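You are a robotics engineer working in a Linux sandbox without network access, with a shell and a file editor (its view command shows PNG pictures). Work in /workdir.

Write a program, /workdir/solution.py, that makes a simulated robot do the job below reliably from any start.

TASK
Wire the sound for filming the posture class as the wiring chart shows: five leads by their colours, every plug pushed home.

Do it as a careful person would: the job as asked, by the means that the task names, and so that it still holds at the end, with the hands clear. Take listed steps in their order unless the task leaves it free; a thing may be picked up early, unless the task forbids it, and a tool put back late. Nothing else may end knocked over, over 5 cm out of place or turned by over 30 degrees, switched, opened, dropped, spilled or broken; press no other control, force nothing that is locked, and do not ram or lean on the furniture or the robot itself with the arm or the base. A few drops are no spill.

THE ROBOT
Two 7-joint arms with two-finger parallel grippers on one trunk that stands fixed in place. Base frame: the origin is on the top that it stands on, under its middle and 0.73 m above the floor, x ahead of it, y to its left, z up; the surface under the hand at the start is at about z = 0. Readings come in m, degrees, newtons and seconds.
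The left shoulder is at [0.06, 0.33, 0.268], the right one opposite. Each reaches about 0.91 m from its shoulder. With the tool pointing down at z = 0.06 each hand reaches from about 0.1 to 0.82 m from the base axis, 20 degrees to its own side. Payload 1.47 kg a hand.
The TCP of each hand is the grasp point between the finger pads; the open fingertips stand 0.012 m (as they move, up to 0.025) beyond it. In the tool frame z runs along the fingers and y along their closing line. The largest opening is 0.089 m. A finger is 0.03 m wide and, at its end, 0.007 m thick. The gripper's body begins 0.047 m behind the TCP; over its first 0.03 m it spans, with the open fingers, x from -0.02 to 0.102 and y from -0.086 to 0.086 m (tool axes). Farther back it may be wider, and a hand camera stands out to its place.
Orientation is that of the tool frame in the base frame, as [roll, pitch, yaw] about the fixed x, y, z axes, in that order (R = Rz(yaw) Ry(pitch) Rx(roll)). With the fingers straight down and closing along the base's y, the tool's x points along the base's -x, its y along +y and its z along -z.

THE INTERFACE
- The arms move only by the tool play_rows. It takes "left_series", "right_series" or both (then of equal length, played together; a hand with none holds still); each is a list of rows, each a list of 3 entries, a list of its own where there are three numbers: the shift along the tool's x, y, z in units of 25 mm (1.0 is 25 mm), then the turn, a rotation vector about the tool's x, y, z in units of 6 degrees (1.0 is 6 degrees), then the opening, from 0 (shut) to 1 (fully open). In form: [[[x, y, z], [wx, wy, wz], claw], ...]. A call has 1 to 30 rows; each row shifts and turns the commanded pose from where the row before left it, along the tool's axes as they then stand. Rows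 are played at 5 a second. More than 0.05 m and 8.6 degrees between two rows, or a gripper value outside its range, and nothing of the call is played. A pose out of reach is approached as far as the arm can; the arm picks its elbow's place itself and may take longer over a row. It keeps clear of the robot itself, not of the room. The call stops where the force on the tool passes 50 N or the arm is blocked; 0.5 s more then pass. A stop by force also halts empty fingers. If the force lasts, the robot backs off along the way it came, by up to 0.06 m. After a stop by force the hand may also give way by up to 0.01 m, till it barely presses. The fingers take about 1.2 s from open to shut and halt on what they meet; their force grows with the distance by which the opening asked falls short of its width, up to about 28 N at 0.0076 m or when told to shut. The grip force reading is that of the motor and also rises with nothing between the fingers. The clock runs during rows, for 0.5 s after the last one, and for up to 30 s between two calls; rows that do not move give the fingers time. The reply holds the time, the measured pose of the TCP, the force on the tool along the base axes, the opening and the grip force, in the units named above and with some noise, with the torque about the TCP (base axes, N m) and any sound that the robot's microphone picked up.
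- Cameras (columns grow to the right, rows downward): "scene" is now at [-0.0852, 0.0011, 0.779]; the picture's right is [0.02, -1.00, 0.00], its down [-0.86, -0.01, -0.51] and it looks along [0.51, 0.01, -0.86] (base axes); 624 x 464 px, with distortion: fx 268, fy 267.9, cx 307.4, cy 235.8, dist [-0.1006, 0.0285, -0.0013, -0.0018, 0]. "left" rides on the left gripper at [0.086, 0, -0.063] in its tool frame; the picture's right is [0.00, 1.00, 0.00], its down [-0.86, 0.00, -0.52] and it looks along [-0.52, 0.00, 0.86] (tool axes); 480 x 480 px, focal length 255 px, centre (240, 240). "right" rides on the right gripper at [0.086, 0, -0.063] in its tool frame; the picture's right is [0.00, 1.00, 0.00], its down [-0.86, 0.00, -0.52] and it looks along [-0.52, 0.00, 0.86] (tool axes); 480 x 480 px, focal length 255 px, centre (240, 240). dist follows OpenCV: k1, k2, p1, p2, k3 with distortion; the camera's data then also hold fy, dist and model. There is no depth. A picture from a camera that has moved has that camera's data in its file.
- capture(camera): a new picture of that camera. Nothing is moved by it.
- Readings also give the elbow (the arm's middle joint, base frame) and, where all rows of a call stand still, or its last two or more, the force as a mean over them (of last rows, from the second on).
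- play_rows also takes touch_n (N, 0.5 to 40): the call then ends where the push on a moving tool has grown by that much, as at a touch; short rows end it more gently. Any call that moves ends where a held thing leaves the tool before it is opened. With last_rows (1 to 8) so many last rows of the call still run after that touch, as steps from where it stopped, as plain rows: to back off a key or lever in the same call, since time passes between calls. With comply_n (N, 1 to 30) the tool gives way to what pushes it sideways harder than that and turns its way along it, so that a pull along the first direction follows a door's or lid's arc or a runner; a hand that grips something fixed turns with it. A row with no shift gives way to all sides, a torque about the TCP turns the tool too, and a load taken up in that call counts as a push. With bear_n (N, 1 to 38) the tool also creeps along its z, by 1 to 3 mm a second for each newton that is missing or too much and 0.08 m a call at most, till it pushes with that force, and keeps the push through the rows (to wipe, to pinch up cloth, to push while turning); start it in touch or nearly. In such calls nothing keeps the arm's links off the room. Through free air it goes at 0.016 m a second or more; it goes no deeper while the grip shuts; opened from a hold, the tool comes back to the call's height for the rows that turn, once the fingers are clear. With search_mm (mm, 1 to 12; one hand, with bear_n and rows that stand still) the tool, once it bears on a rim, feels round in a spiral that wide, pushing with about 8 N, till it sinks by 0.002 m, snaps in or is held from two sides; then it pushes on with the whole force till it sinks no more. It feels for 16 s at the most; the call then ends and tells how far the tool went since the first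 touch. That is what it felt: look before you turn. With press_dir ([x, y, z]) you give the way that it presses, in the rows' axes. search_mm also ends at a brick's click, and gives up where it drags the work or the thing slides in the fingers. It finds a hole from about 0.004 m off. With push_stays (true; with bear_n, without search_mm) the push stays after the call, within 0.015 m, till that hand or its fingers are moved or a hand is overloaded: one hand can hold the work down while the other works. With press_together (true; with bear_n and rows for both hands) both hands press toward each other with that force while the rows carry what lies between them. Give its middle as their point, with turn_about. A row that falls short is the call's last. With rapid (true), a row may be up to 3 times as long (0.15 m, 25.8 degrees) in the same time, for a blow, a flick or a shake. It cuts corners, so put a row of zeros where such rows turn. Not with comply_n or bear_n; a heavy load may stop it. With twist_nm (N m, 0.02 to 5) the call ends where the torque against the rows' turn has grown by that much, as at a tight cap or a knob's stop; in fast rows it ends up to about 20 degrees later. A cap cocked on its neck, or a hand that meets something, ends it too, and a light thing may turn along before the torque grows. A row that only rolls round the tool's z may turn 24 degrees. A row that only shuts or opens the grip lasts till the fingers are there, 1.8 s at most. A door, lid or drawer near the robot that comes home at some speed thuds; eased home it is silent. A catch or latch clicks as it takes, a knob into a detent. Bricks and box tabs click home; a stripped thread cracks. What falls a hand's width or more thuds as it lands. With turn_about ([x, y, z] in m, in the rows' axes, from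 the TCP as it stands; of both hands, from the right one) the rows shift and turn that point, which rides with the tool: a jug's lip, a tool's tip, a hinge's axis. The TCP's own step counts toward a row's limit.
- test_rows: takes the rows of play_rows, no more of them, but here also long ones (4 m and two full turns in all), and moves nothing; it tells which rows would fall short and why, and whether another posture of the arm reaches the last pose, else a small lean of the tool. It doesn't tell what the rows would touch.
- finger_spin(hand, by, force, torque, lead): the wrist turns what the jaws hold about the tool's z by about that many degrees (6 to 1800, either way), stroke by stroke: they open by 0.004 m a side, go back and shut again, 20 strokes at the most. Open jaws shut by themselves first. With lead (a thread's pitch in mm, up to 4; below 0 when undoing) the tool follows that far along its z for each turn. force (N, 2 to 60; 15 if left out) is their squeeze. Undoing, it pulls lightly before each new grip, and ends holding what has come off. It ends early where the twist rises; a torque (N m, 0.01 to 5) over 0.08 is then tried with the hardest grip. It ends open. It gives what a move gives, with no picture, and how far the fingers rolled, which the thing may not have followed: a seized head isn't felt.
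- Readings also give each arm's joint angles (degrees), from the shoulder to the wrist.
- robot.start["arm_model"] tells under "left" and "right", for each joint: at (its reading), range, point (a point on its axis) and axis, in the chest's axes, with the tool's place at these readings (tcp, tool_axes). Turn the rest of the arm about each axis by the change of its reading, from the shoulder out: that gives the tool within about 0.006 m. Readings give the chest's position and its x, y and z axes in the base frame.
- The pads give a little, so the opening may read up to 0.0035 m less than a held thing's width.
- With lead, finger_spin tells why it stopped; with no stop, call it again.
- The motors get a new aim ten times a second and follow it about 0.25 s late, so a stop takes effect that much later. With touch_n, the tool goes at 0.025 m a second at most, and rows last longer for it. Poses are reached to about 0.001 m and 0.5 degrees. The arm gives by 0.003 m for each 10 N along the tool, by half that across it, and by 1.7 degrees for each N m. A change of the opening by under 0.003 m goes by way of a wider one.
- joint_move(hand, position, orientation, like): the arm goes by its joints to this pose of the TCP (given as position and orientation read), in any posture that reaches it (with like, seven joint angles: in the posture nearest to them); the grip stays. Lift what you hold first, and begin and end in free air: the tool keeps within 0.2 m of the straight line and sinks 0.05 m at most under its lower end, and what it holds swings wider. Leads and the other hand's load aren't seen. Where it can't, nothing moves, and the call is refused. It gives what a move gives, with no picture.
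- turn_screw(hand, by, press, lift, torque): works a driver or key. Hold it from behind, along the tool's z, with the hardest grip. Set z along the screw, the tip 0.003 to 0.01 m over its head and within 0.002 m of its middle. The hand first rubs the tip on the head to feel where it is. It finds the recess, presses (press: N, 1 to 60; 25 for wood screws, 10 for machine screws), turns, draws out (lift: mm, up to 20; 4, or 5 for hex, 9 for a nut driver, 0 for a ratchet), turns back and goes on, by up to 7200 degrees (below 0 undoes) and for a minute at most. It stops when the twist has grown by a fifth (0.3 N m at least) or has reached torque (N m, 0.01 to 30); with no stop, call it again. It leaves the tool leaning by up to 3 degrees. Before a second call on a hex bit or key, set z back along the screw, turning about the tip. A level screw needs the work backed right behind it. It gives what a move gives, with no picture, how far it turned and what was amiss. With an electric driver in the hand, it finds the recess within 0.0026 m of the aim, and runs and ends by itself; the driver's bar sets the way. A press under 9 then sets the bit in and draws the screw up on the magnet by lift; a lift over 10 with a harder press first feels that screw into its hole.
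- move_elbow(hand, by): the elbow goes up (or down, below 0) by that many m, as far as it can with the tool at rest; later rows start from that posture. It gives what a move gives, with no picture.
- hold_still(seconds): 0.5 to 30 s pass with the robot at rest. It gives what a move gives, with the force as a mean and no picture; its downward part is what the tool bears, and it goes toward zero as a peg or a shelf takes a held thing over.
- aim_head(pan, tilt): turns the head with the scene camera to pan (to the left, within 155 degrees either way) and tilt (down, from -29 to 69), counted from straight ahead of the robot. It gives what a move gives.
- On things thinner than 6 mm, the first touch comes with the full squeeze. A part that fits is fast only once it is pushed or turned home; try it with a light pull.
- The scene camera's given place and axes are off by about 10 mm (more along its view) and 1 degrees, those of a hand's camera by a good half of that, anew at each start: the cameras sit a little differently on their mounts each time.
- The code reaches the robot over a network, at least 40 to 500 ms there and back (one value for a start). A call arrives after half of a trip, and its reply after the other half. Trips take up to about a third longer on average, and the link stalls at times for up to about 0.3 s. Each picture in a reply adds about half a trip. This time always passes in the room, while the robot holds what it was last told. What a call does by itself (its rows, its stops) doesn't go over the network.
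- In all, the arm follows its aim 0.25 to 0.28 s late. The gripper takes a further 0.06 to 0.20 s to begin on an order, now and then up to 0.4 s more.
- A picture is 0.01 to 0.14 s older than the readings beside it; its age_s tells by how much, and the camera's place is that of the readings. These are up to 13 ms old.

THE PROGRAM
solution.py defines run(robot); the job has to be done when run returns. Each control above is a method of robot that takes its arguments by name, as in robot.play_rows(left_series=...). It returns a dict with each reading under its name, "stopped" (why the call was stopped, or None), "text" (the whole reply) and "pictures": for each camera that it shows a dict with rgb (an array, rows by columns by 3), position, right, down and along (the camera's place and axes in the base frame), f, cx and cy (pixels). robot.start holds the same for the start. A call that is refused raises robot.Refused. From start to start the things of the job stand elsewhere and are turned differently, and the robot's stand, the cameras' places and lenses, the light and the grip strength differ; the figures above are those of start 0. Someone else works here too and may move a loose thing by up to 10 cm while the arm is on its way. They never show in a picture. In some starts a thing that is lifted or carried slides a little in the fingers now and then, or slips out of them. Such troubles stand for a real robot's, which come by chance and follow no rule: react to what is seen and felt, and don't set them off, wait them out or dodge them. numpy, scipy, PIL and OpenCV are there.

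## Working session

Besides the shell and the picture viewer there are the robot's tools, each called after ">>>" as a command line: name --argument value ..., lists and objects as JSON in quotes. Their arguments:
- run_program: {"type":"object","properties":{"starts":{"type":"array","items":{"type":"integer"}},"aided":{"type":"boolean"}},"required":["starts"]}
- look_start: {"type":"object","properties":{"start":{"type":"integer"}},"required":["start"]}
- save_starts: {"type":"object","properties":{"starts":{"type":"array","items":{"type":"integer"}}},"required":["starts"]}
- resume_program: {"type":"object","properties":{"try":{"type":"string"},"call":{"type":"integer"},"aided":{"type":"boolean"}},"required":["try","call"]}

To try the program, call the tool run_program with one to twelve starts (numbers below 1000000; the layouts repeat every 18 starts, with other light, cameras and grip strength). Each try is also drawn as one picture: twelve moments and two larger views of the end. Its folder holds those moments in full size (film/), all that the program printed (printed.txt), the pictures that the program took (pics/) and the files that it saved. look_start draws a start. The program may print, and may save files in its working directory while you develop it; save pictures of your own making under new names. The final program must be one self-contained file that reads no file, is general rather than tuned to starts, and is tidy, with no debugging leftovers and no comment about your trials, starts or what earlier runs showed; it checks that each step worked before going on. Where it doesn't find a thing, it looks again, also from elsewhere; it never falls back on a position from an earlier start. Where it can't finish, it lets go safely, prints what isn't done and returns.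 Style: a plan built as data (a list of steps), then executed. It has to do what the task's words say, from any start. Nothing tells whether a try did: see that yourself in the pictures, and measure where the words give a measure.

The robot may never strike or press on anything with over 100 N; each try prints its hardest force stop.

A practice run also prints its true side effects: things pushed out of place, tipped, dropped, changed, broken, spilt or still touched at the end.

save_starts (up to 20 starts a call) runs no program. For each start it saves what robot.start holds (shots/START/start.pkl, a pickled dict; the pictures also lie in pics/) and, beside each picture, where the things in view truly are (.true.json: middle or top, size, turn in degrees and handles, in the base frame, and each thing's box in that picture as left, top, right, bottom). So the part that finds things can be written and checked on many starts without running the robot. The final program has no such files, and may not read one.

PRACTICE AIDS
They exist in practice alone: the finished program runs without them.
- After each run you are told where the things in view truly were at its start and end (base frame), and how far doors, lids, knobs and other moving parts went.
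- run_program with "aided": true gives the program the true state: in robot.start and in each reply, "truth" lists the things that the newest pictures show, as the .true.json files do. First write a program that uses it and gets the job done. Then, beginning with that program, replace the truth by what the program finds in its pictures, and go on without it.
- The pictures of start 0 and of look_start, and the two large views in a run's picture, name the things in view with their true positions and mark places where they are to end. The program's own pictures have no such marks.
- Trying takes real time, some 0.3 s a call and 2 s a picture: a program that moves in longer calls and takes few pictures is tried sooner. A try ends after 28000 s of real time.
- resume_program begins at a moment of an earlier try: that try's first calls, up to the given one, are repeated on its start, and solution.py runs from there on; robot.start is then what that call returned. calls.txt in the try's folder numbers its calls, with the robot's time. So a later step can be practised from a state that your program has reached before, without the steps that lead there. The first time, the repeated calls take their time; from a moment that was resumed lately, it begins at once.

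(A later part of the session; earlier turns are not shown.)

View /workdir/v/scenes0.png

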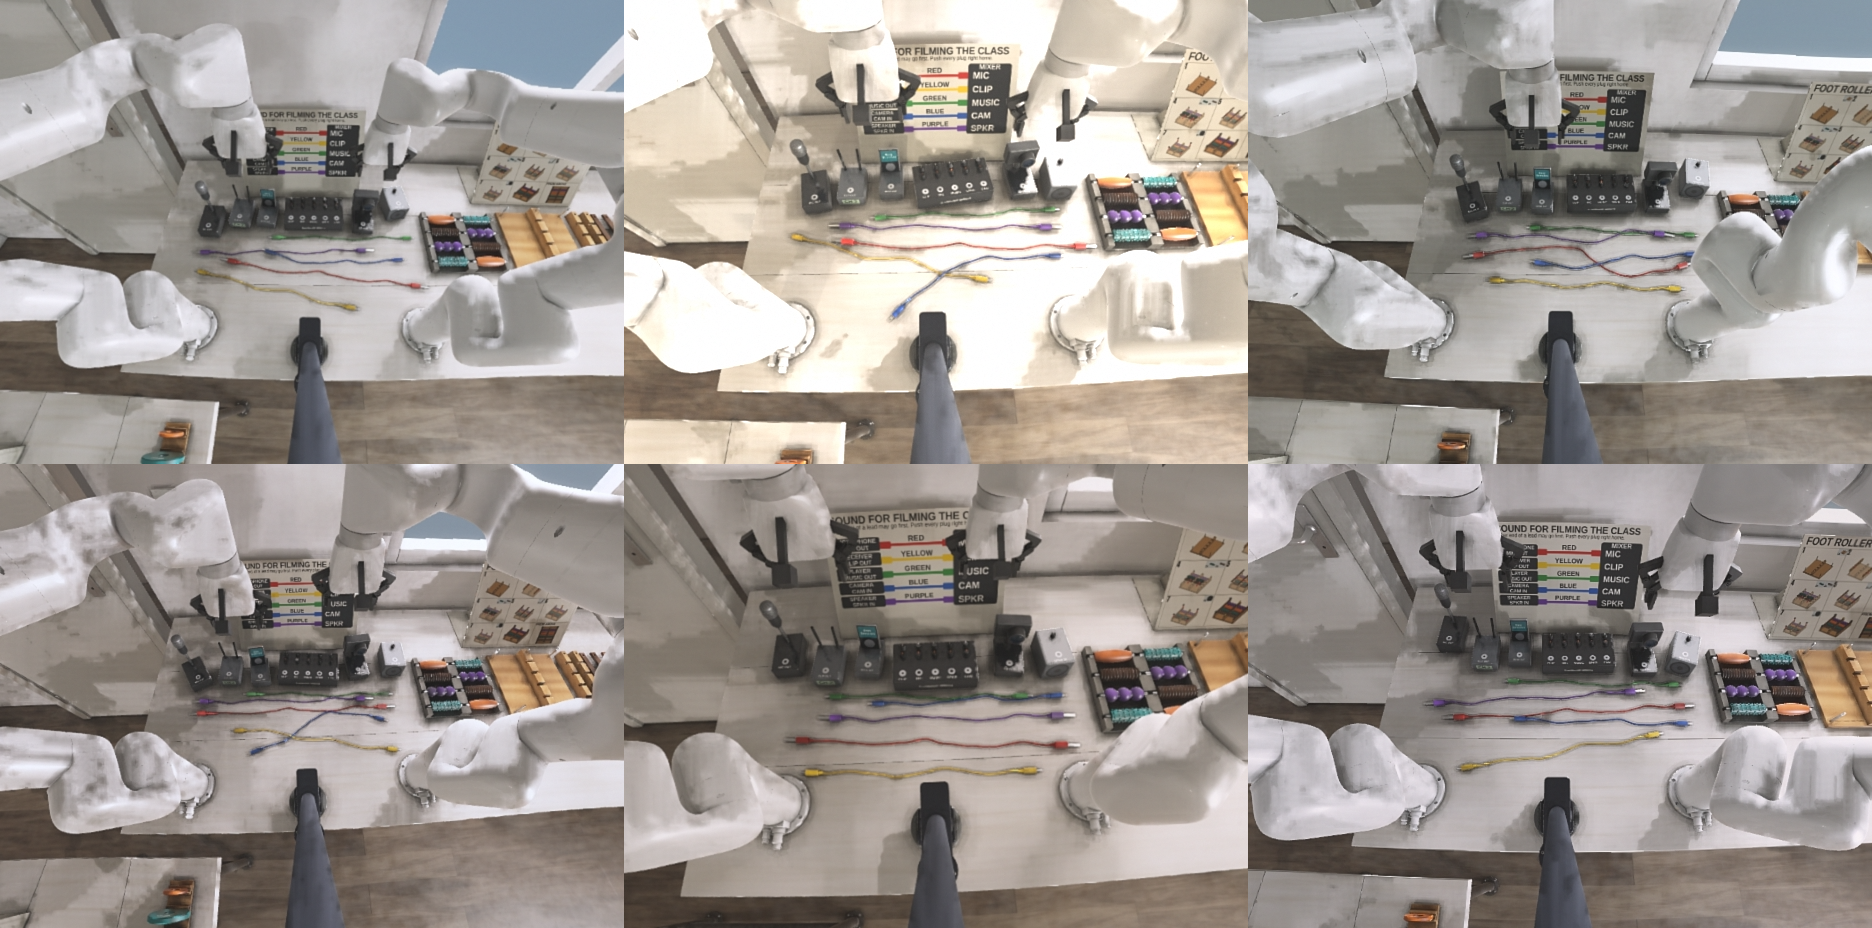

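View /workdir/v/scenes1.png

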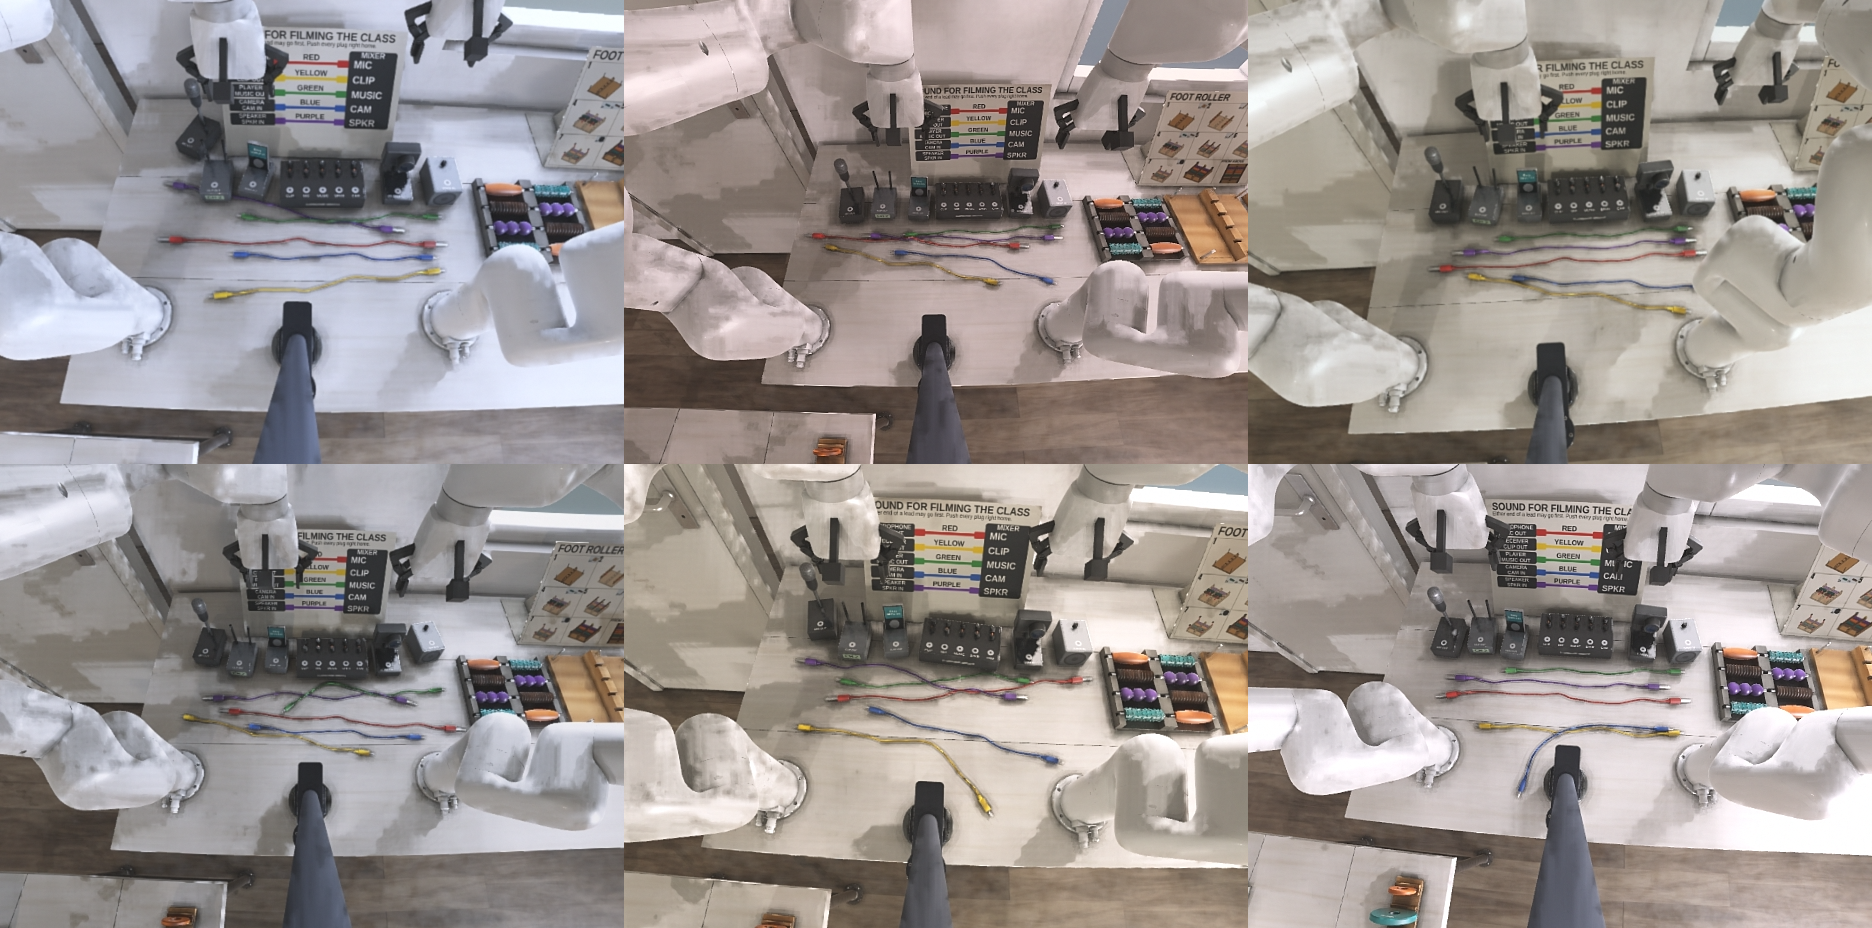

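View /workdir/v/scenes2.png

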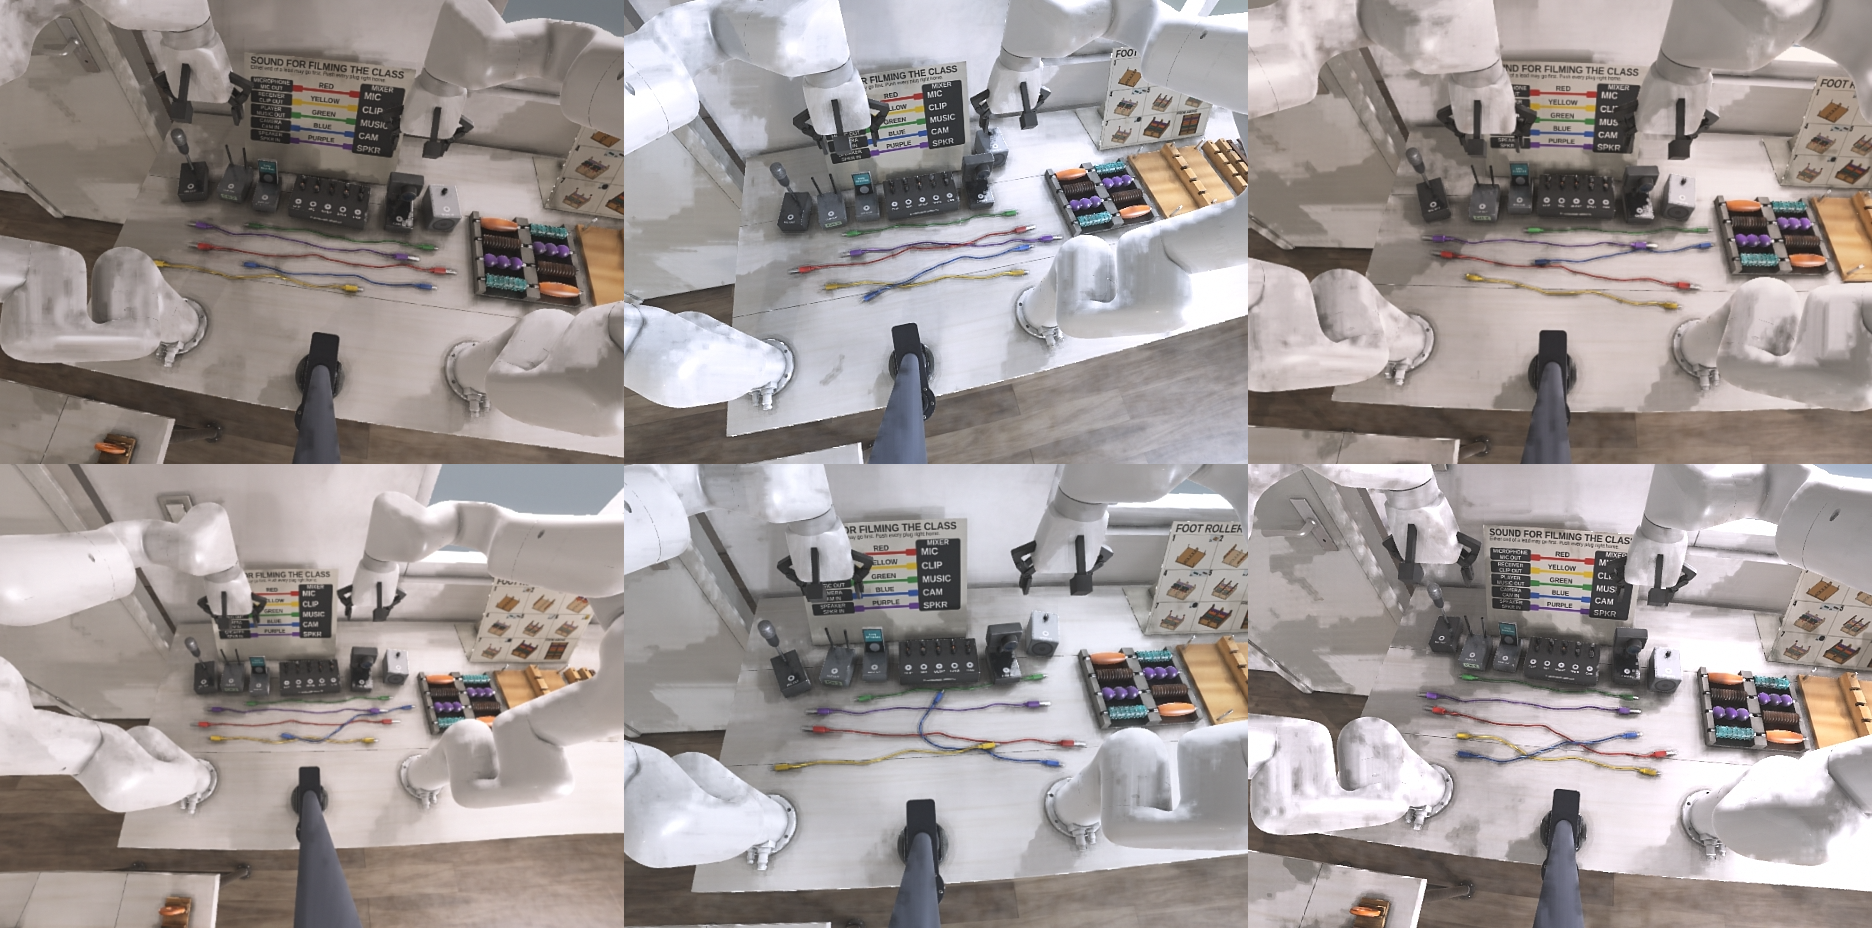

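```bash
cd /workdir && python3 -c "
import json,pickle
for i in range(18):
    t={}
    d=json.load(open(f'shots/{i}/pics/000_scene.true.json'))
    s=pickle.load(open(f'shots/{i}/start.pkl','rb'))
    print(i, 'L',s['left_position'],'R',s['right_position'], s['left_joint angles'], s['right_joint angles'], s['chest position'])
    names=set()
    for c in ['scene','left','right']:
        for th in json.load(open(f'shots/{i}/pics/000_{c}.true.json'))['things']:
            k=(th['name'],tuple(th['centre']))
            if k in names: continue
            names.add(k)
            if 'lead' in th['name']: continue
            print('    ',th['name'],th['centre'],th.get('yaw'),th.get('tilt'),end=';')
    print()
"
```

```text
0 L [0.3621, 0.1489, 0.3371] R [0.4281, -0.1763, 0.2594] [61.5, -27.3, -23.6, 122.5, -10.7, 82.9, -138.4] [82.3, -25.3, -51.5, 126.2, -20.7, 71.4, -139.5] [0.0001, -0.0, 0.2678]
     red plug [0.273, 0.26, 0.007] -11.0 90;     red plug [0.193, -0.337, 0.007] 171.0 90;     yellow plug [0.231, 0.344, 0.006] 3.0 90;     yellow plug [0.127, -0.122, 0.006] -5.0 90;     green plug [0.362, 0.118, 0.006] 4.0 90;     green plug [0.366, -0.33, 0.006] 176.0 90;     blue plug [0.307, 0.136, 0.009] 4.0 93;     blue plug [0.284, -0.287, 0.006] -179.0 90;     purple plug [0.301, 0.357, 0.008] 179.0 90;     purple plug [0.317, -0.177, 0.008] 166.0 90;     video camera [0.436, -0.179, 0.058] -93.0 0;
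1 L [0.379, 0.0971, 0.3311] R [0.4009, -0.2311, 0.2644] [37.9, -16.2, -1.5, 116.7, -0.4, 79.5, -143.5] [76.3, -38.5, -47.8, 132.4, -28.2, 77.4, -137.8] [-0.0001, -0.0001, 0.268]
     red plug [0.28, 0.217, 0.007] 170.0 90;     red plug [0.251, -0.385, 0.008] 163.0 90;     yellow plug [0.295, 0.339, 0.006] -9.0 90;     yellow plug [0.173, -0.12, 0.006] 148.0 90;     green plug [0.348, 0.13, 0.006] 5.0 90;     green plug [0.361, -0.318, 0.006] 178.0 90;     blue plug [0.099, 0.08, 0.006] -134.0 90;     blue plug [0.229, -0.309, 0.006] -1.0 90;     purple plug [0.326, 0.227, 0.007] 177.0 90;     purple plug [0.309, -0.307, 0.007] -1.0 90;     video camera [0.452, -0.245, 0.058] -83.0 0;
2 L [0.3877, 0.0541, 0.3101] R [0.2702, -0.6708, 0.3028] [32.5, -9.9, 6.9, 114.0, 1.2, 75.8, -140.9] [-58.5, -15.2, 0.1, 120.4, 0.0, 74.8, 121.6] [-0.0001, 0.0, 0.2679]
     red plug [0.248, 0.234, 0.007] 11.0 90;     red plug [0.225, -0.342, 0.007] -163.0 90;     yellow plug [0.178, 0.174, 0.006] 14.0 90;     yellow plug [0.157, -0.304, 0.006] 5.0 90;     green plug [0.338, 0.074, 0.006] 177.0 90;     green plug [0.319, -0.373, 0.006] -3.0 90;     blue plug [0.229, 0.057, 0.006] 172.0 90;     blue plug [0.258, -0.366, 0.006] 4.0 90;     purple plug [0.309, 0.233, 0.007] -175.0 90;     purple plug [0.319, -0.292, 0.007] -8.0 90;     barrel roller [0.27, -0.685, 0.026] -180.0 90;
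3 L [0.363, 0.1466, 0.3225] R [0.3757, -0.1102, 0.3607] [61.4, -27.1, -23.9, 124.7, -10.8, 80.5, -138.3] [50.7, -18.3, -13.0, 113.2, -4.1, 84.7, -141.3] [0.0001, 0.0002, 0.268]
     red plug [0.287, 0.342, 0.007] 1.0 90;     red plug [0.287, -0.262, 0.007] 179.0 90;     yellow plug [0.224, 0.207, 0.006] 162.0 90;     yellow plug [0.143, -0.263, 0.006] -3.0 90;     green plug [0.352, 0.176, 0.006] 1.0 90;     green plug [0.334, -0.272, 0.006] 174.0 90;     blue plug [0.154, 0.153, 0.006] -160.0 90;     blue plug [0.245, -0.24, 0.006] -20.0 90;     purple plug [0.331, 0.339, 0.008] 176.0 90;     purple plug [0.319, -0.195, 0.008] 165.0 90;     music player [0.431, 0.145, 0.054] -83.0 0;
4 L [0.3501, 0.1755, 0.363] R [0.4452, -0.1258, 0.2617] [61.2, -31.9, -23.5, 121.1, -12.2, 88.6, -138.8] [41.9, -7.8, -13.3, 119.6, -1.9, 68.0, -150.5] [-0.0002, 0.0001, 0.2679]
     red plug [0.205, 0.306, 0.007] -3.0 90;     red plug [0.165, -0.297, 0.007] 175.0 90;     yellow plug [0.128, 0.269, 0.006] 14.0 90;     yellow plug [0.111, -0.209, 0.006] 5.0 90;     green plug [0.314, 0.23, 0.006] 1.0 90;     green plug [0.293, -0.217, 0.006] 173.0 90;     blue plug [0.291, 0.127, 0.006] 178.0 90;     blue plug [0.29, -0.301, 0.006] 2.0 90;     purple plug [0.257, 0.233, 0.007] 177.0 90;     purple plug [0.237, -0.301, 0.007] -1.0 90;     video camera [0.401, -0.197, 0.058] -96.0 0;
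5 L [0.3647, 0.1426, 0.3624] R [0.3296, -0.2119, 0.3557] [60.9, -25.3, -22.4, 117.1, -9.4, 86.5, -138.9] [61.5, -40.5, -24.6, 126.8, -15.7, 91.0, -138.0] [-0.0001, -0.0002, 0.2682]
     red plug [0.252, 0.265, 0.007] 4.0 90;     red plug [0.288, -0.338, 0.007] -178.0 90;     yellow plug [0.119, 0.221, 0.006] 27.0 90;     yellow plug [0.207, -0.249, 0.006] 18.0 90;     green plug [0.362, 0.123, 0.006] 2.0 90;     green plug [0.355, -0.325, 0.006] 175.0 90;     blue plug [0.251, 0.098, 0.006] 176.0 90;     blue plug [0.238, -0.33, 0.006] 1.0 90;     purple plug [0.293, 0.325, 0.008] -178.0 90;     purple plug [0.332, -0.207, 0.008] 170.0 90;     video camera [0.435, -0.24, 0.058] -89.0 0;
6 L [0.3772, 0.1054, 0.3186] R [0.4378, -0.2433, 0.3579] [44.4, -17.8, -7.8, 120.0, -2.4, 77.7, -142.4] [94.7, -42.6, -54.5, 110.8, -33.6, 96.1, -135.2] [0.0002, 0.0, 0.268]
     red plug [0.237, 0.292, 0.007] 1.0 90;     red plug [0.237, -0.312, 0.007] 179.0 90;     yellow plug [0.109, 0.168, 0.006] 23.0 90;     yellow plug [0.171, -0.306, 0.006] 15.0 90;     green plug [0.3, 0.125, 0.006] -8.0 90;     green plug [0.31, -0.322, 0.006] 179.0 90;     blue plug [0.204, 0.134, 0.006] 178.0 90;     blue plug [0.204, -0.294, 0.006] 3.0 90;     purple plug [0.385, 0.308, 0.008] -61.0 85;     purple plug [0.274, -0.213, 0.008] 0.0 90;     music player [0.399, 0.107, 0.054] -103.0 0;
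7 L [0.3864, 0.065, 0.3313] R [0.3473, -0.3061, 0.3592] [40.0, -11.4, -0.8, 112.1, -0.2, 79.3, -140.7] [66.5, -51.3, -35.3, 125.5, -27.2, 98.9, -142.0] [0.0001, -0.0001, 0.268]
     red plug [0.338, 0.354, 0.007] -3.0 90;     red plug [0.296, -0.247, 0.007] 176.0 90;     yellow plug [0.298, 0.301, 0.006] -3.0 90;     yellow plug [0.187, -0.162, 0.006] -5.0 90;     green plug [0.338, 0.07, 0.006] 7.0 90;     green plug [0.361, -0.377, 0.006] 178.0 90;     blue plug [0.28, 0.097, 0.006] 178.0 90;     blue plug [0.187, -0.316, 0.006] -21.0 90;     purple plug [0.335, 0.178, 0.007] 179.0 90;     purple plug [0.321, -0.354, 0.007] 0.0 90;     music player [0.438, 0.04, 0.054] -93.0 0;
8 L [0.3894, 0.0413, 0.3356] R [0.5029, -0.424, 0.2932] [32.3, -8.1, 8.2, 108.0, 1.2, 79.9, -139.7] [-51.1, -6.5, 37.2, 111.8, 4.1, 73.4, 164.7] [0.0001, 0.0001, 0.268]
     red plug [0.284, 0.251, 0.007] 1.0 90;     red plug [0.286, -0.353, 0.007] 179.0 90;     yellow plug [0.259, 0.174, 0.006] 4.0 90;     yellow plug [0.148, -0.291, 0.006] -4.0 90;     green plug [0.356, 0.104, 0.006] 3.0 90;     green plug [0.356, -0.344, 0.006] 176.0 90;     blue plug [0.25, 0.071, 0.006] 172.0 90;     purple plug [0.322, 0.197, 0.008] 177.0 90;     purple plug [0.322, -0.337, 0.008] 169.0 90;     monitor speaker [0.442, -0.387, 0.041] -95.0 0;     video camera [0.438, -0.278, 0.058] -85.0 0;
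9 L [0.3843, 0.0756, 0.3286] R [0.3291, -0.2121, 0.3652] [46.7, -13.1, -7.6, 114.1, -1.8, 78.9, -140.3] [59.6, -39.6, -23.1, 125.1, -14.5, 92.1, -139.2] [-0.0, -0.0, 0.2679]
     red plug [0.237, 0.216, 0.007] -4.0 90;     red plug [0.188, -0.386, 0.007] 174.0 90;     yellow plug [0.217, 0.33, 0.006] 7.0 90;     yellow plug [0.124, -0.139, 0.006] -2.0 90;     green plug [0.25, 0.059, 0.006] 26.0 88;     green plug [0.306, -0.362, 0.006] -173.0 90;     blue plug [0.193, 0.148, 0.006] 174.0 90;     blue plug [0.165, -0.279, 0.006] -1.0 90;     purple plug [0.276, 0.265, 0.007] -178.0 90;     purple plug [0.27, -0.262, 0.008] -26.0 88;     music player [0.409, 0.097, 0.054] -93.0 0;
10 L [0.3647, 0.1432, 0.3367] R [0.4055, -0.2229, 0.3298] [61.4, -26.1, -23.3, 121.8, -10.1, 82.5, -138.4] [77.6, -35.8, -44.2, 121.3, -24.2, 86.4, -139.1] [0.0001, -0.0, 0.2679]
     red plug [0.286, 0.226, 0.007] 9.0 90;     red plug [0.369, -0.37, 0.007] -172.0 90;     yellow plug [0.205, 0.298, 0.006] 19.0 90;     yellow plug [0.049, -0.12, 0.006] -54.0 90;     green plug [0.333, 0.219, 0.006] -10.0 90;     green plug [0.359, -0.224, 0.006] 171.0 90;     blue plug [0.261, 0.139, 0.006] 165.0 90;     blue plug [0.157, -0.276, 0.006] -12.0 90;     purple plug [0.386, 0.326, 0.007] -4.0 90;     purple plug [0.312, -0.196, 0.007] 178.0 90;     video camera [0.446, -0.235, 0.058] -90.0 0;
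11 L [0.3357, 0.2018, 0.3531] R [0.3716, -0.1238, 0.3116] [51.6, -36.0, -18.3, 126.4, -10.6, 88.2, -143.0] [50.0, -21.2, -13.8, 123.6, -5.1, 77.1, -141.7] [-0.0002, -0.0, 0.2678]
     red plug [0.21, 0.322, 0.007] -168.0 90;     red plug [0.236, -0.28, 0.008] -179.0 90;     yellow plug [0.134, 0.213, 0.006] 4.0 90;     yellow plug [0.148, -0.265, 0.006] -175.0 90;     green plug [0.294, 0.167, 0.006] 7.0 90;     green plug [0.322, -0.28, 0.006] 180.0 90;     blue plug [-0.009, 0.101, 0.006] 76.0 90;     blue plug [0.157, -0.237, 0.006] -177.0 90;     purple plug [0.263, 0.308, 0.007] -180.0 90;     purple plug [0.273, -0.226, 0.007] 2.0 90;     video camera [0.402, -0.188, 0.058] -94.0 0;
12 L [0.3815, 0.2619, 0.3371] R [0.443, -0.1342, 0.2563] [64.3, -39.3, -36.3, 125.2, -22.0, 88.4, -144.7] [52.8, -9.4, -24.2, 121.5, -4.1, 67.1, -149.5] [0.0001, 0.0001, 0.2679]
     red plug [0.262, 0.34, 0.007] 3.0 90;     red plug [0.287, -0.263, 0.007] -179.0 90;     yellow plug [0.199, 0.431, 0.006] 20.0 90;     yellow plug [0.211, -0.047, 0.006] 11.0 90;     green plug [0.342, 0.221, 0.006] 4.0 90;     green plug [0.348, -0.227, 0.006] 177.0 90;     blue plug [0.232, 0.206, 0.006] 179.0 90;     blue plug [0.241, -0.222, 0.006] 4.0 90;     purple plug [0.32, 0.364, 0.007] 178.0 90;     purple plug [0.311, -0.17, 0.007] 0.0 90;     video camera [0.436, -0.146, 0.058] -90.0 0;
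13 L [0.3897, 0.0397, 0.3197] R [0.426, -0.2986, 0.277] [32.5, -7.9, 8.2, 110.4, 1.2, 77.4, -139.6] [66.6, -36.1, -48.9, 128.7, -27.0, 78.4, -150.4] [0.0001, -0.0001, 0.268]
     red plug [0.289, 0.24, 0.007] 179.0 90;     red plug [0.29, -0.361, 0.007] 2.0 90;     yellow plug [0.229, 0.168, 0.006] 166.0 90;     yellow plug [0.17, -0.306, 0.006] -4.0 90;     green plug [0.372, 0.103, 0.006] 0.0 90;     green plug [0.348, -0.344, 0.006] 173.0 90;     blue plug [0.184, 0.076, 0.006] -156.0 89;     blue plug [0.236, -0.345, 0.006] 2.0 90;     purple plug [0.31, 0.106, 0.007] 1.0 90;     purple plug [0.248, -0.423, 0.007] 174.0 90;     video camera [0.435, -0.268, 0.058] -92.0 0;
14 L [0.3726, 0.1205, 0.3004] R [0.3498, -0.1759, 0.3304] [60.2, -21.8, -22.2, 124.9, -8.3, 75.6, -138.5] [61.3, -33.1, -24.6, 127.1, -13.2, 83.8, -138.2] [-0.0001, 0.0, 0.2681]
     red plug [0.279, 0.279, 0.007] -6.0 90;     red plug [0.207, -0.321, 0.007] 172.0 90;     yellow plug [0.219, 0.199, 0.006] 9.0 90;     yellow plug [0.157, -0.275, 0.006] 0.0 90;     green plug [0.352, 0.058, 0.006] 5.0 90;     green plug [0.364, -0.39, 0.006] 177.0 90;     blue plug [0.265, 0.037, 0.006] -174.0 90;     blue plug [0.319, -0.387, 0.006] 9.0 90;     purple plug [0.323, 0.309, 0.008] 177.0 90;     purple plug [0.315, -0.225, 0.008] 166.0 90;     music player [0.455, 0.096, 0.054] -90.0 0;
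15 L [0.4244, 0.1847, 0.2597] R [0.4345, -0.1592, 0.2728] [38.4, -16.6, -15.0, 128.1, -4.6, 68.0, -154.3] [83.1, -21.4, -51.1, 122.2, -17.4, 72.4, -140.7] [0.0001, 0.0001, 0.268]
     red plug [0.237, 0.342, 0.007] 1.0 90;     red plug [0.237, -0.262, 0.007] 179.0 90;     yellow plug [0.19, 0.288, 0.006] 12.0 90;     yellow plug [0.175, -0.189, 0.006] 15.0 90;     green plug [0.311, 0.188, 0.006] 5.0 90;     green plug [0.323, -0.26, 0.006] 178.0 90;     blue plug [0.196, 0.07, 0.006] -163.0 89;     blue plug [0.287, -0.331, 0.006] 7.0 90;     purple plug [0.29, 0.306, 0.007] 178.0 90;     purple plug [0.277, -0.227, 0.007] -2.0 90;     video camera [0.403, -0.184, 0.058] -93.0 0;
16 L [0.4383, 0.1489, 0.2838] R [0.3866, -0.2545, 0.3295] [40.0, -11.6, -13.2, 119.8, -2.8, 71.6, -152.0] [73.5, -42.4, -41.5, 125.1, -26.6, 89.3, -139.4] [-0.0002, 0.0001, 0.268]
     red plug [0.277, 0.244, 0.007] -5.0 90;     red plug [0.206, -0.357, 0.007] 172.0 90;     yellow plug [0.186, 0.315, 0.006] 5.0 90;     yellow plug [0.214, -0.162, 0.006] -165.0 89;     green plug [0.357, 0.132, 0.006] 6.0 90;     green plug [0.396, -0.314, 0.007] -139.0 87;     blue plug [0.35, -0.054, 0.006] 57.0 89;     blue plug [0.161, -0.303, 0.006] -12.0 90;     purple plug [0.325, 0.239, 0.007] 178.0 90;     purple plug [0.316, -0.295, 0.007] 0.0 90;     music player [0.456, 0.102, 0.054] -92.0 0;
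17 L [0.3803, 0.2637, 0.3593] R [0.4461, -0.1235, 0.2832] [61.1, -37.4, -33.5, 121.5, -19.6, 90.9, -147.0] [42.4, -8.0, -13.4, 116.4, -2.0, 71.5, -150.2] [-0.0001, -0.0001, 0.2678]
     red plug [0.268, 0.364, 0.007] -5.0 90;     red plug [0.206, -0.23, 0.007] -169.0 90;     yellow plug [0.203, 0.274, 0.006] -179.0 90;     yellow plug [0.157, -0.196, 0.006] -5.0 90;     green plug [0.378, 0.304, 0.006] 1.0 90;     green plug [0.359, -0.143, 0.006] 173.0 90;     blue plug [0.157, 0.261, 0.006] 176.0 90;     blue plug [0.249, -0.151, 0.006] 12.0 90;     purple plug [0.31, 0.393, 0.007] 180.0 90;     purple plug [0.316, -0.141, 0.007] 2.0 90;     video camera [0.455, -0.134, 0.058] -88.0 0;
```

```bash
cd /workdir && cat > lib0.py <<'EOF'
import numpy as np, pickle
from scipy.spatial.transform import Rotation as Rot
def rot(v): return Rot.from_rotvec(v).as_matrix()
def logr(R): return Rot.from_matrix(R).as_rotvec()
def Rz(d): return rot([0,0,np.radians(d)])
def Ry(d): return rot([0,np.radians(d),0])
def Rx(d): return rot([np.radians(d),0,0])
DOWN=np.diag([-1.,1,-1])
class Bot:
    def __init__(s,robot):
        s.r=robot; s.last=robot.start; s.claw={h:min(1,robot.start[h+'_finger_gap']/0.089) for h in('left','right')}
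        s.log=[]
    def pose(s,h):
        return np.array(s.last[h+'_position']), Rot.from_euler('xyz',s.last[h+'_orientation'],degrees=True).as_matrix()
    def rows(s,p0,R0,p1,R1,claw,step=0.04,turn=8,n=None):
        w=logr(R0.T@R1)
        n=n or max(1,int(np.ceil(max(np.linalg.norm(p1-p0)/step,np.degrees(np.linalg.norm(w))/turn))))
        out=[];R=R0
        for i in range(n):
            out.append([list(R.T@(p1-p0)/n/0.025),list(np.degrees(w)/n/6),claw]); R=R@rot(w/n)
        return out
    def play(s,**k):
        s.last=s.r.play_rows(**k); return s.last
    def move(s,h,p,R=None,claw=None,step=0.04,turn=8,**k):
        p0,R0=s.pose(h)
        if R is None:R=R0
        if claw is not None:s.claw[h]=claw
        rows=s.rows(p0,R0,np.array(p,float),R,s.claw[h],step,turn)
        for i in range(0,len(rows),30):
            r=s.play(**{h+'_series':rows[i:i+30]},**k)
            if r['stopped']: break
        return r
    def grip(s,h,claw):
        s.claw[h]=claw
        return s.play(**{h+'_series':[[[0,0,0],[0,0,0],claw]]})
    def cap(s,c):
        r=s.r.capture(camera=c); s.lastcap=r; return r['pictures'][c]
EOF
cat > solution.py <<'EOF'
import sys; sys.path.insert(0,'/workdir')
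from lib0 import *
def run(robot):
    b=Bot(robot)
    print([m for m in dir(robot) if not m.startswith('_')])
    r=b.move('right',[0.3,-0.45,0.3],DOWN); print(r['text'],r['pictures'].keys())
    # camera straight down
    Rc=Ry(31.2)@DOWN
    def look(h,c,R):
        r=b.move(h,np.array(c)-R@np.array([0.086,0,-0.063]),R); print(r['text'])
        b.cap(h); print(b.lastcap['text'])
    look('left',[0.3,0.0,0.35],Rc)
    look('left',[0.33,0.0,0.20],Ry(15)@DOWN)
    look('left',[0.33,0.22,0.22],Ry(15)@DOWN)
    look('left',[0.25,0.28,0.12],Ry(15)@DOWN)
    look('left',[0.2,0.3,0.30],Ry(15)@DOWN)
    look('right',[0.33,-0.23,0.22],Ry(15)@DOWN)
    look('right',[0.25,-0.0,0.25],Ry(-25)@DOWN)
    look('right',[0.18,-0.05,0.10],Ry(-30)@DOWN)
    b.cap('scene')
EOF
```

```text
(no output)
```

>>> run_program --starts '[0]' --aided true

```text
start 0: the program ran to its end; ended at 21 s after 18 calls; force stops 0; side effects: none; picture: runs/002_start0/film.png
truly, at the start (base frame, m): red lead middle [0.231, -0.038, 0.003]; red plug middle [0.273, 0.26, 0.007], turned -11.0 degrees; red plug middle [0.193, -0.337, 0.007], turned 171.0 degrees; yellow lead middle [0.179, 0.111, 0.003]; yellow plug middle [0.231, 0.344, 0.006], turned 3.0 degrees; yellow plug middle [0.127, -0.122, 0.006], turned -5.0 degrees; green lead middle [0.365, -0.107, 0.003]; green plug middle [0.362, 0.118, 0.006], turned 4.0 degrees; green plug middle [0.366, -0.33, 0.006], turned 176.0 degrees; blue lead middle [0.278, -0.074, 0.003]; blue plug middle [0.307, 0.136, 0.009], turned 4.0 degrees; blue plug middle [0.284, -0.287, 0.006], turned -179.0 degrees; purple lead middle [0.309, 0.09, 0.003]; purple plug middle [0.301, 0.357, 0.008], turned 179.0 degrees; purple plug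 middle [0.317, -0.177, 0.008], turned 166.0 degrees; video camera middle [0.436, -0.179, 0.058], turned -93.0 degrees
truly, at the end (base frame, m): red lead middle [0.231, -0.038, 0.003]; red plug middle [0.273, 0.26, 0.007], turned -11.0 degrees; red plug middle [0.193, -0.337, 0.007], turned 171.0 degrees; yellow lead middle [0.179, 0.111, 0.003]; yellow plug middle [0.231, 0.344, 0.006], turned 3.0 degrees; yellow plug middle [0.127, -0.122, 0.006], turned -5.0 degrees; green lead middle [0.365, -0.107, 0.003]; green plug middle [0.362, 0.118, 0.006], turned 4.0 degrees; green plug middle [0.366, -0.33, 0.006], turned 176.0 degrees; blue lead middle [0.278, -0.074, 0.003]; blue plug middle [0.307, 0.136, 0.009], turned 4.0 degrees; blue plug middle [0.284, -0.287, 0.006], turned -179.0 degrees; purple lead middle [0.309, 0.09, 0.003]; purple plug middle [0.301, 0.357, 0.008], turned 179.0 degrees; purple plug middle [0.317, -0.177, 0.008], turned 166.0 degrees; sound mixer middle [0.446, -0.01, 0.03], turned -90.0 degrees
0.0], [0.0, 0.0, 1.0]]
head pan, tilt: [0.8, 59.6]
taken
time: 15.3
left_position: [0.2667, 0.3007, 0.2164]
left_orientation: [-179.9, -14.9, 179.8]
left_force: [-0.3, -0.8, -0.8]
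left_torque: [0.02, 0.0, -0.01]
left_finger_gap: 0.0889
left_gripper_force: 0.1
left_joint angles: [41.1, -46.4, -28.5, 150.8, -14.4, 86.4, -154.4]
left_elbow: [-0.062, 0.4671, 0.5035]
right_position: [0.3971, -0.2299, 0.1372]
right_orientation: [179.9, -15.1, 180.0]
right_force: [0.3, 1.4, -1.2]
right_torque: [0.02, -0.01, 0.01]
right_finger_gap: 0.0884
right_gripper_force: 0.0
right_joint angles: [98.9, -28.0, -80.2, 134.5, -23.3, 67.6, -144.4]
right_elbow: [0.1286, -0.4483, 0.5292]
right joints allow a turn about the tool's z of: [340.0, -60.0]
chest position: [0.0001, -0.0, 0.2678]
chest axes: [[1.0, 0.0, 0.0], [0.0, 1.0, 0.0], [0.0, 0.0, 1.0]]
head pan, tilt: [0.8, 59.6]
taken
time: 18.1
left_position: [0.2667, 0.3005, 0.2165]
left_orientation: [-179.9, -14.9, 179.7]
left_force: [0.6, -0.6, 0.7]
left_torque: [-0.01, 0.0, 0.01]
left_finger_gap: 0.0889
left_gripper_force: 0.0
left_joint angles: [41.1, -46.4, -28.5, 150.8, -14.4, 86.4, -154.4]
left_elbow: [-0.0599, 0.4661, 0.5034]
right_position: [0.3542, -0.0011, 0.2292]
right_orientation: [179.8, 25.1, -179.9]
right_force: [-0.2, 0.0, -0.4]
right_torque: [0.0, -0.02, -0.01]
right_finger_gap: 0.0884
right_gripper_force: 0.1
right_joint angles: [93.5, -17.6, -34.7, 136.3, -41.0, 51.8, -97.0]
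right_elbow: [0.0923, -0.3789, 0.5598]
right joints allow a turn about the tool's z of: [280.0, -90.0]
chest position: [0.0001, -0.0, 0.2678]
chest axes: [[1.0, 0.0, 0.0], [0.0, 1.0, 0.0], [0.0, 0.0, 1.0]]
head pan, tilt: [0.8, 59.6]
taken
time: 20.5
left_position: [0.2667, 0.3005, 0.2164]
left_orientation: [-179.9, -14.9, 179.7]
left_force: [-0.4, -1.2, -0.1]
left_torque: [-0.01, -0.02, 0.02]
left_finger_gap: 0.0889
left_gripper_force: 0.1
left_joint angles: [41.1, -46.4, -28.5, 150.8, -14.4, 86.4, -154.4]
left_elbow: [-0.0599, 0.4661, 0.5034]
right_position: [0.2849, -0.0475, 0.0876]
right_orientation: [-179.6, 29.9, 179.9]
right_force: [-0.3, -0.3, -0.2]
right_torque: [0.0, 0.01, 0.0]
right_finger_gap: 0.0884
right_gripper_force: 0.0
right_joint angles: [89.3, -11.2, -29.8, 157.2, -65.4, 34.7, -64.3]
right_elbow: [0.0861, -0.3405, 0.5644]
right joints allow a turn about the tool's z of: [240.0, -110.0]
chest position: [0.0001, -0.0, 0.2678]
chest axes: [[1.0, 0.0, 0.0], [0.0, 1.0, 0.0], [0.0, 0.0, 1.0]]
head pan, tilt: [0.8, 59.6]
taken
```

```bash
cd /workdir && ls runs/002_start0 runs/002_start0/*/; head -40 runs/002_start0/printed.txt; cat runs/002_start0/calls.txt | cut -c1-150; python3 -c "
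import cv2, numpy as np, glob
fs=sorted(glob.glob('runs/002_start0/pics/*.png'))
fs=[f for f in fs if 'scene' not in f and '000_' not in f]
print(fs)
ims=[cv2.imread(f) for f in fs]
cv2.imwrite('v/a.png', np.vstack([np.hstack(ims[:4]),np.hstack(ims[4:8])]))
"
```

```text
runs/002_start0:
calls.txt
film
film.png
pics
printed.txt
solution.py

runs/002_start0/film/:
00_0s.png
01_0s.png
02_6s.png
03_6s.png
04_12s.png
05_12s.png
06_18s.png
07_18s.png
08_21s.png
09_21s.png
10_21s.png
11_21s.png

runs/002_start0/pics/:
000_left.json
000_left.png
000_right.json
000_right.png
000_scene.json
000_scene.png
003_left.json
003_left.png
006_left.json
006_left.png
008_left.json
008_left.png
010_left.json
010_left.png
013_left.json
013_left.png
015_right.json
015_right.png
018_right.json
018_right.png
020_right.json
020_right.png
021_scene.json
021_scene.png
['Refused', 'start']
time: 2.9
left_position: [0.3621, 0.1488, 0.337]
left_orientation: [-180.0, 0.0, 180.0]
left_force: [0.5, -0.1, -0.2]
left_torque: [-0.01, 0.03, 0.03]
left_finger_gap: 0.0889
left_gripper_force: 0.2
left_joint angles: [61.5, -27.3, -23.6, 122.5, -10.7, 82.9, -138.3]
left_elbow: [0.0351, 0.4187, 0.5486]
right_position: [0.3011, -0.4501, 0.2995]
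right_orientation: [-180.0, 0.0, -179.9]
right_force: [-0.4, 0.1, 0.2]
right_torque: [0.02, 0.01, -0.01]
right_finger_gap: 0.0884
right_gripper_force: 0.1
right_joint angles: [48.5, -69.0, -40.8, 136.5, -38.8, 103.0, -159.1]
right_elbow: [-0.0861, -0.5484, 0.4086]
right joints allow a turn about the tool's z of: [360.0, -60.0]
chest position: [0.0001, -0.0, 0.2678]
chest axes: [[1.0, 0.0, 0.0], [0.0, 1.0, 0.0], [0.0, 0.0, 1.0]]
head pan, tilt: [0.8, 59.6] dict_keys([])
time: 4.5
left_position: [0.3409, -0.001, 0.2514]
left_orientation: [179.8, -31.2, 179.9]
left_force: [-0.2, 0.8, -0.8]
left_torque: [0.0, 0.02, 0.04]
left_finger_gap: 0.0889
left_gripper_force: 0.0
left_joint angles: [63.6, 12.9, -27.6, 99.0, 23.2, 96.1, -148.1]
left_elbow: [0.1303, 0.2416, 0.5438]
right_position: [0.3011, -0.4499, 0.2997]
right_orientation: [-180.0, 0.0, -180.0]
right_force: [-0.8, 0.2, -0.1]
right_torque: [-0.01, 0.03, -0.01]
right_finger_gap: 0.0884
right_gripper_force: 0.1
right_joint angles: [48.5, -68.9, -40.8, 136.6, -38.7, 103.0, -159.0]
right_elbow: [-0.0861, -0.5484, 0.4086]
left joints allow a turn about the tool's z of: [30.0, -360.0]
1 2.9 s play_rows
2 4.5 s play_rows
3 4.6 s capture
4 6.1 s play_rows
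5 6.2 s capture
6 8.8 s play_rows
7 8.8 s capture
8 10.2 s play_rows
9 10.3 s capture
10 12.0 s play_rows
11 12.3 s capture
12 15.3 s play_rows
13 15.3 s capture
14 18.1 s play_rows
15 18.1 s capture
16 20.5 s play_rows
17 20.6 s capture
18 20.7 s capture
['runs/002_start0/pics/003_left.png', 'runs/002_start0/pics/006_left.png', 'runs/002_start0/pics/008_left.png', 'runs/002_start0/pics/010_left.png', 'runs/002_start0/pics/013_left.png', 'runs/002_start0/pics/015_right.png', 'runs/002_start0/pics/018_right.png', 'runs/002_start0/pics/020_right.png']
```

View /workdir/v/a.png

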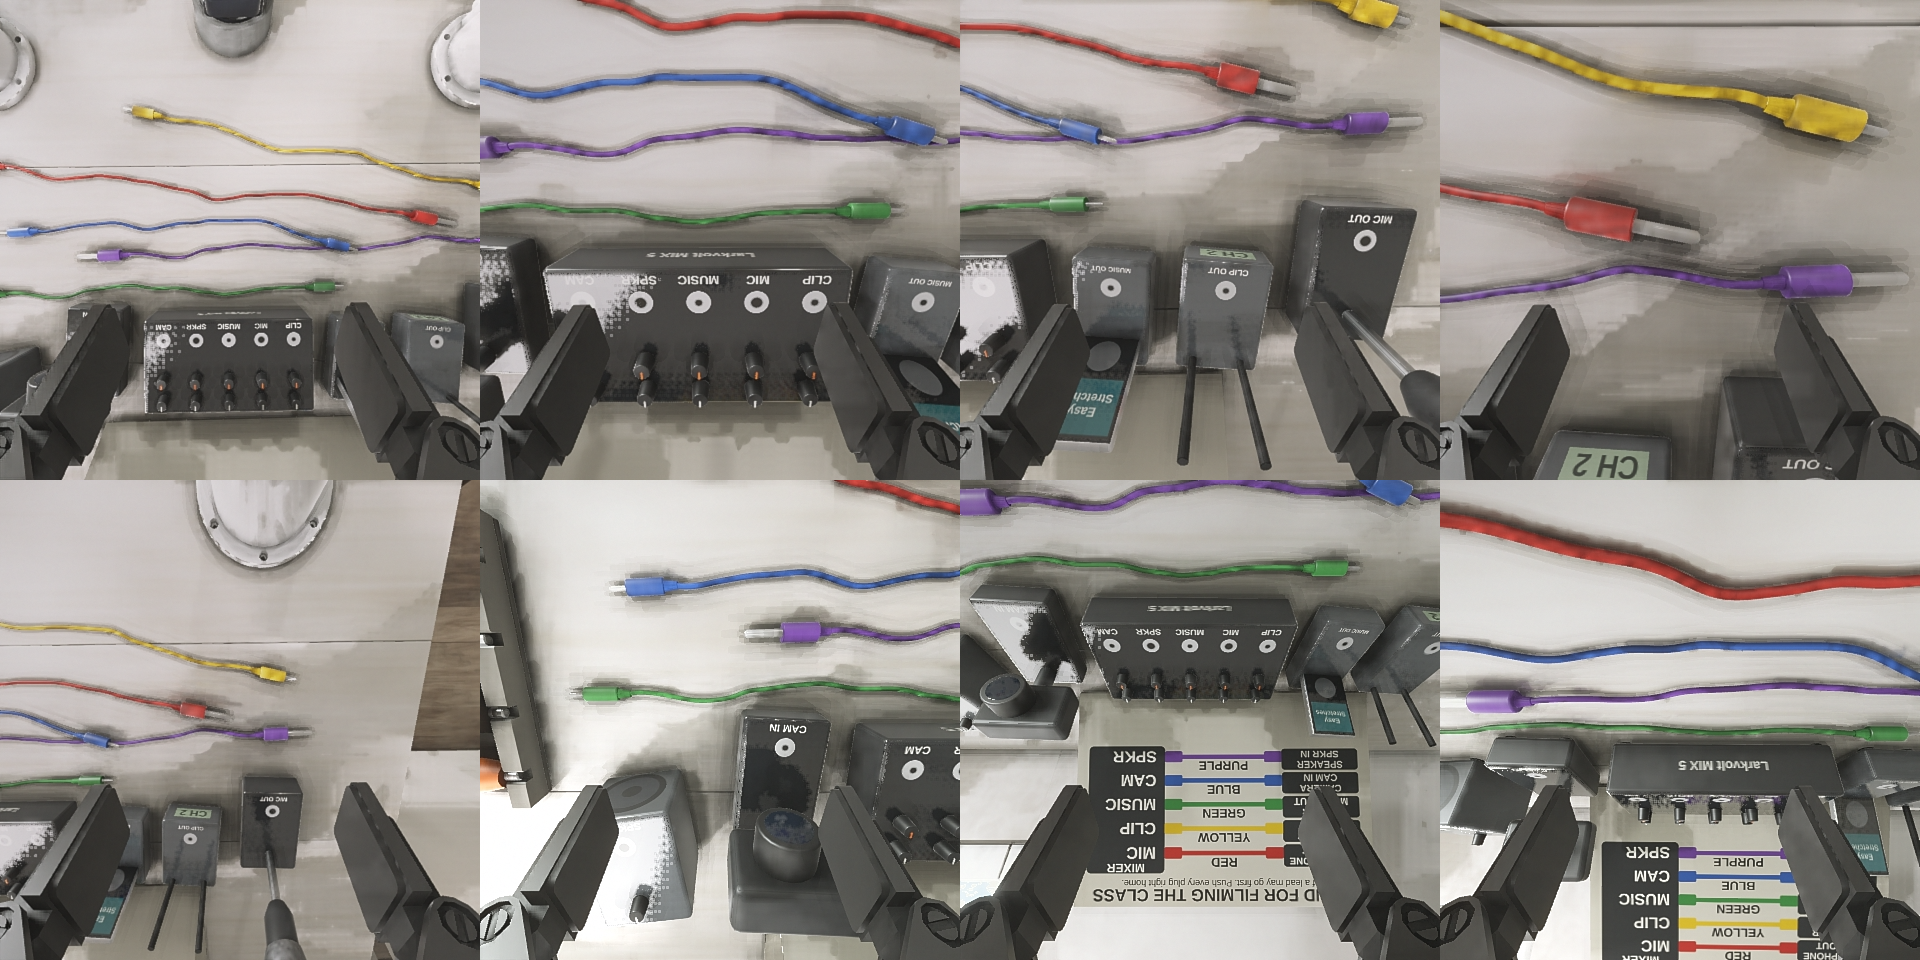

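```bash
cd /workdir && cat > vu.py <<'EOF'
import numpy as np, cv2, json, pickle
def load(path):
    c=json.load(open(path.replace('.png','.json')))
    c={k:(np.array(v) if isinstance(v,list) else v) for k,v in c.items()}
    c['rgb']=cv2.imread(path)[:,:,::-1].copy(); return c
def proj(c,P):
    d=np.asarray(P,float)-c['position']; z=d@c['along']
    x=d@c['right']/z; y=d@c['down']/z
    if 'dist' in c:
        k1,k2,p1,p2,k3=c['dist']; r=x*x+y*y; f=1+k1*r+k2*r*r
        x,y=x*f+2*p1*x*y+p2*(r+2*x*x), y*f+p1*(r+2*y*y)+2*p2*x*y
    return np.stack([c['f']*x+c['cx'],c.get('fy',c['f'])*y+c['cy']],-1)
def ray(c,uv):
    d=c['along']+c['right']*(uv[0]-c['cx'])/c['f']+c['down']*(uv[1]-c['cy'])/c['f']; return d/np.linalg.norm(d)
def ortho(c,x0,x1,y0,y1,z,res):
    X,Y=np.meshgrid(np.arange(x1,x0,-res),np.arange(y1,y0,-res),indexing='ij')
    uv=proj(c,np.stack([X,Y,np.full_like(X,z)],-1)).astype(np.float32)
    return cv2.remap(c['rgb'],uv[...,0]-.5,uv[...,1]-.5,cv2.INTER_CUBIC)
def tile(ims,n):
    h=max(i.shape[0] for i in ims); w=max(i.shape[1] for i in ims)
    ims=[cv2.copyMakeBorder(i,0,h-i.shape[0],0,w-i.shape[1],cv2.BORDER_CONSTANT) for i in ims]
    while len(ims)%n: ims.append(np.zeros_like(ims[0]))
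    return np.vstack([np.hstack(ims[i:i+n]) for i in range(0,len(ims),n)])
def save(name,im): cv2.imwrite('/workdir/v/'+name+'.png',im[:,:,::-1])
EOF
python3 -c "
from vu import *
ims=[]
for i in range(18):
    best=None
    for h in ['left','right']:
        c=load(f'shots/{i}/pics/000_{h}.png')
        d=abs(c['position'][1]+0.04)
        if best is None or d<best[0]: best=(d,c)
    ims.append(ortho(best[1],0.36,0.46,-0.18,0.13,0.04,0.0007))
save('a',tile(ims,3))
"
```

```text
(no output)
```

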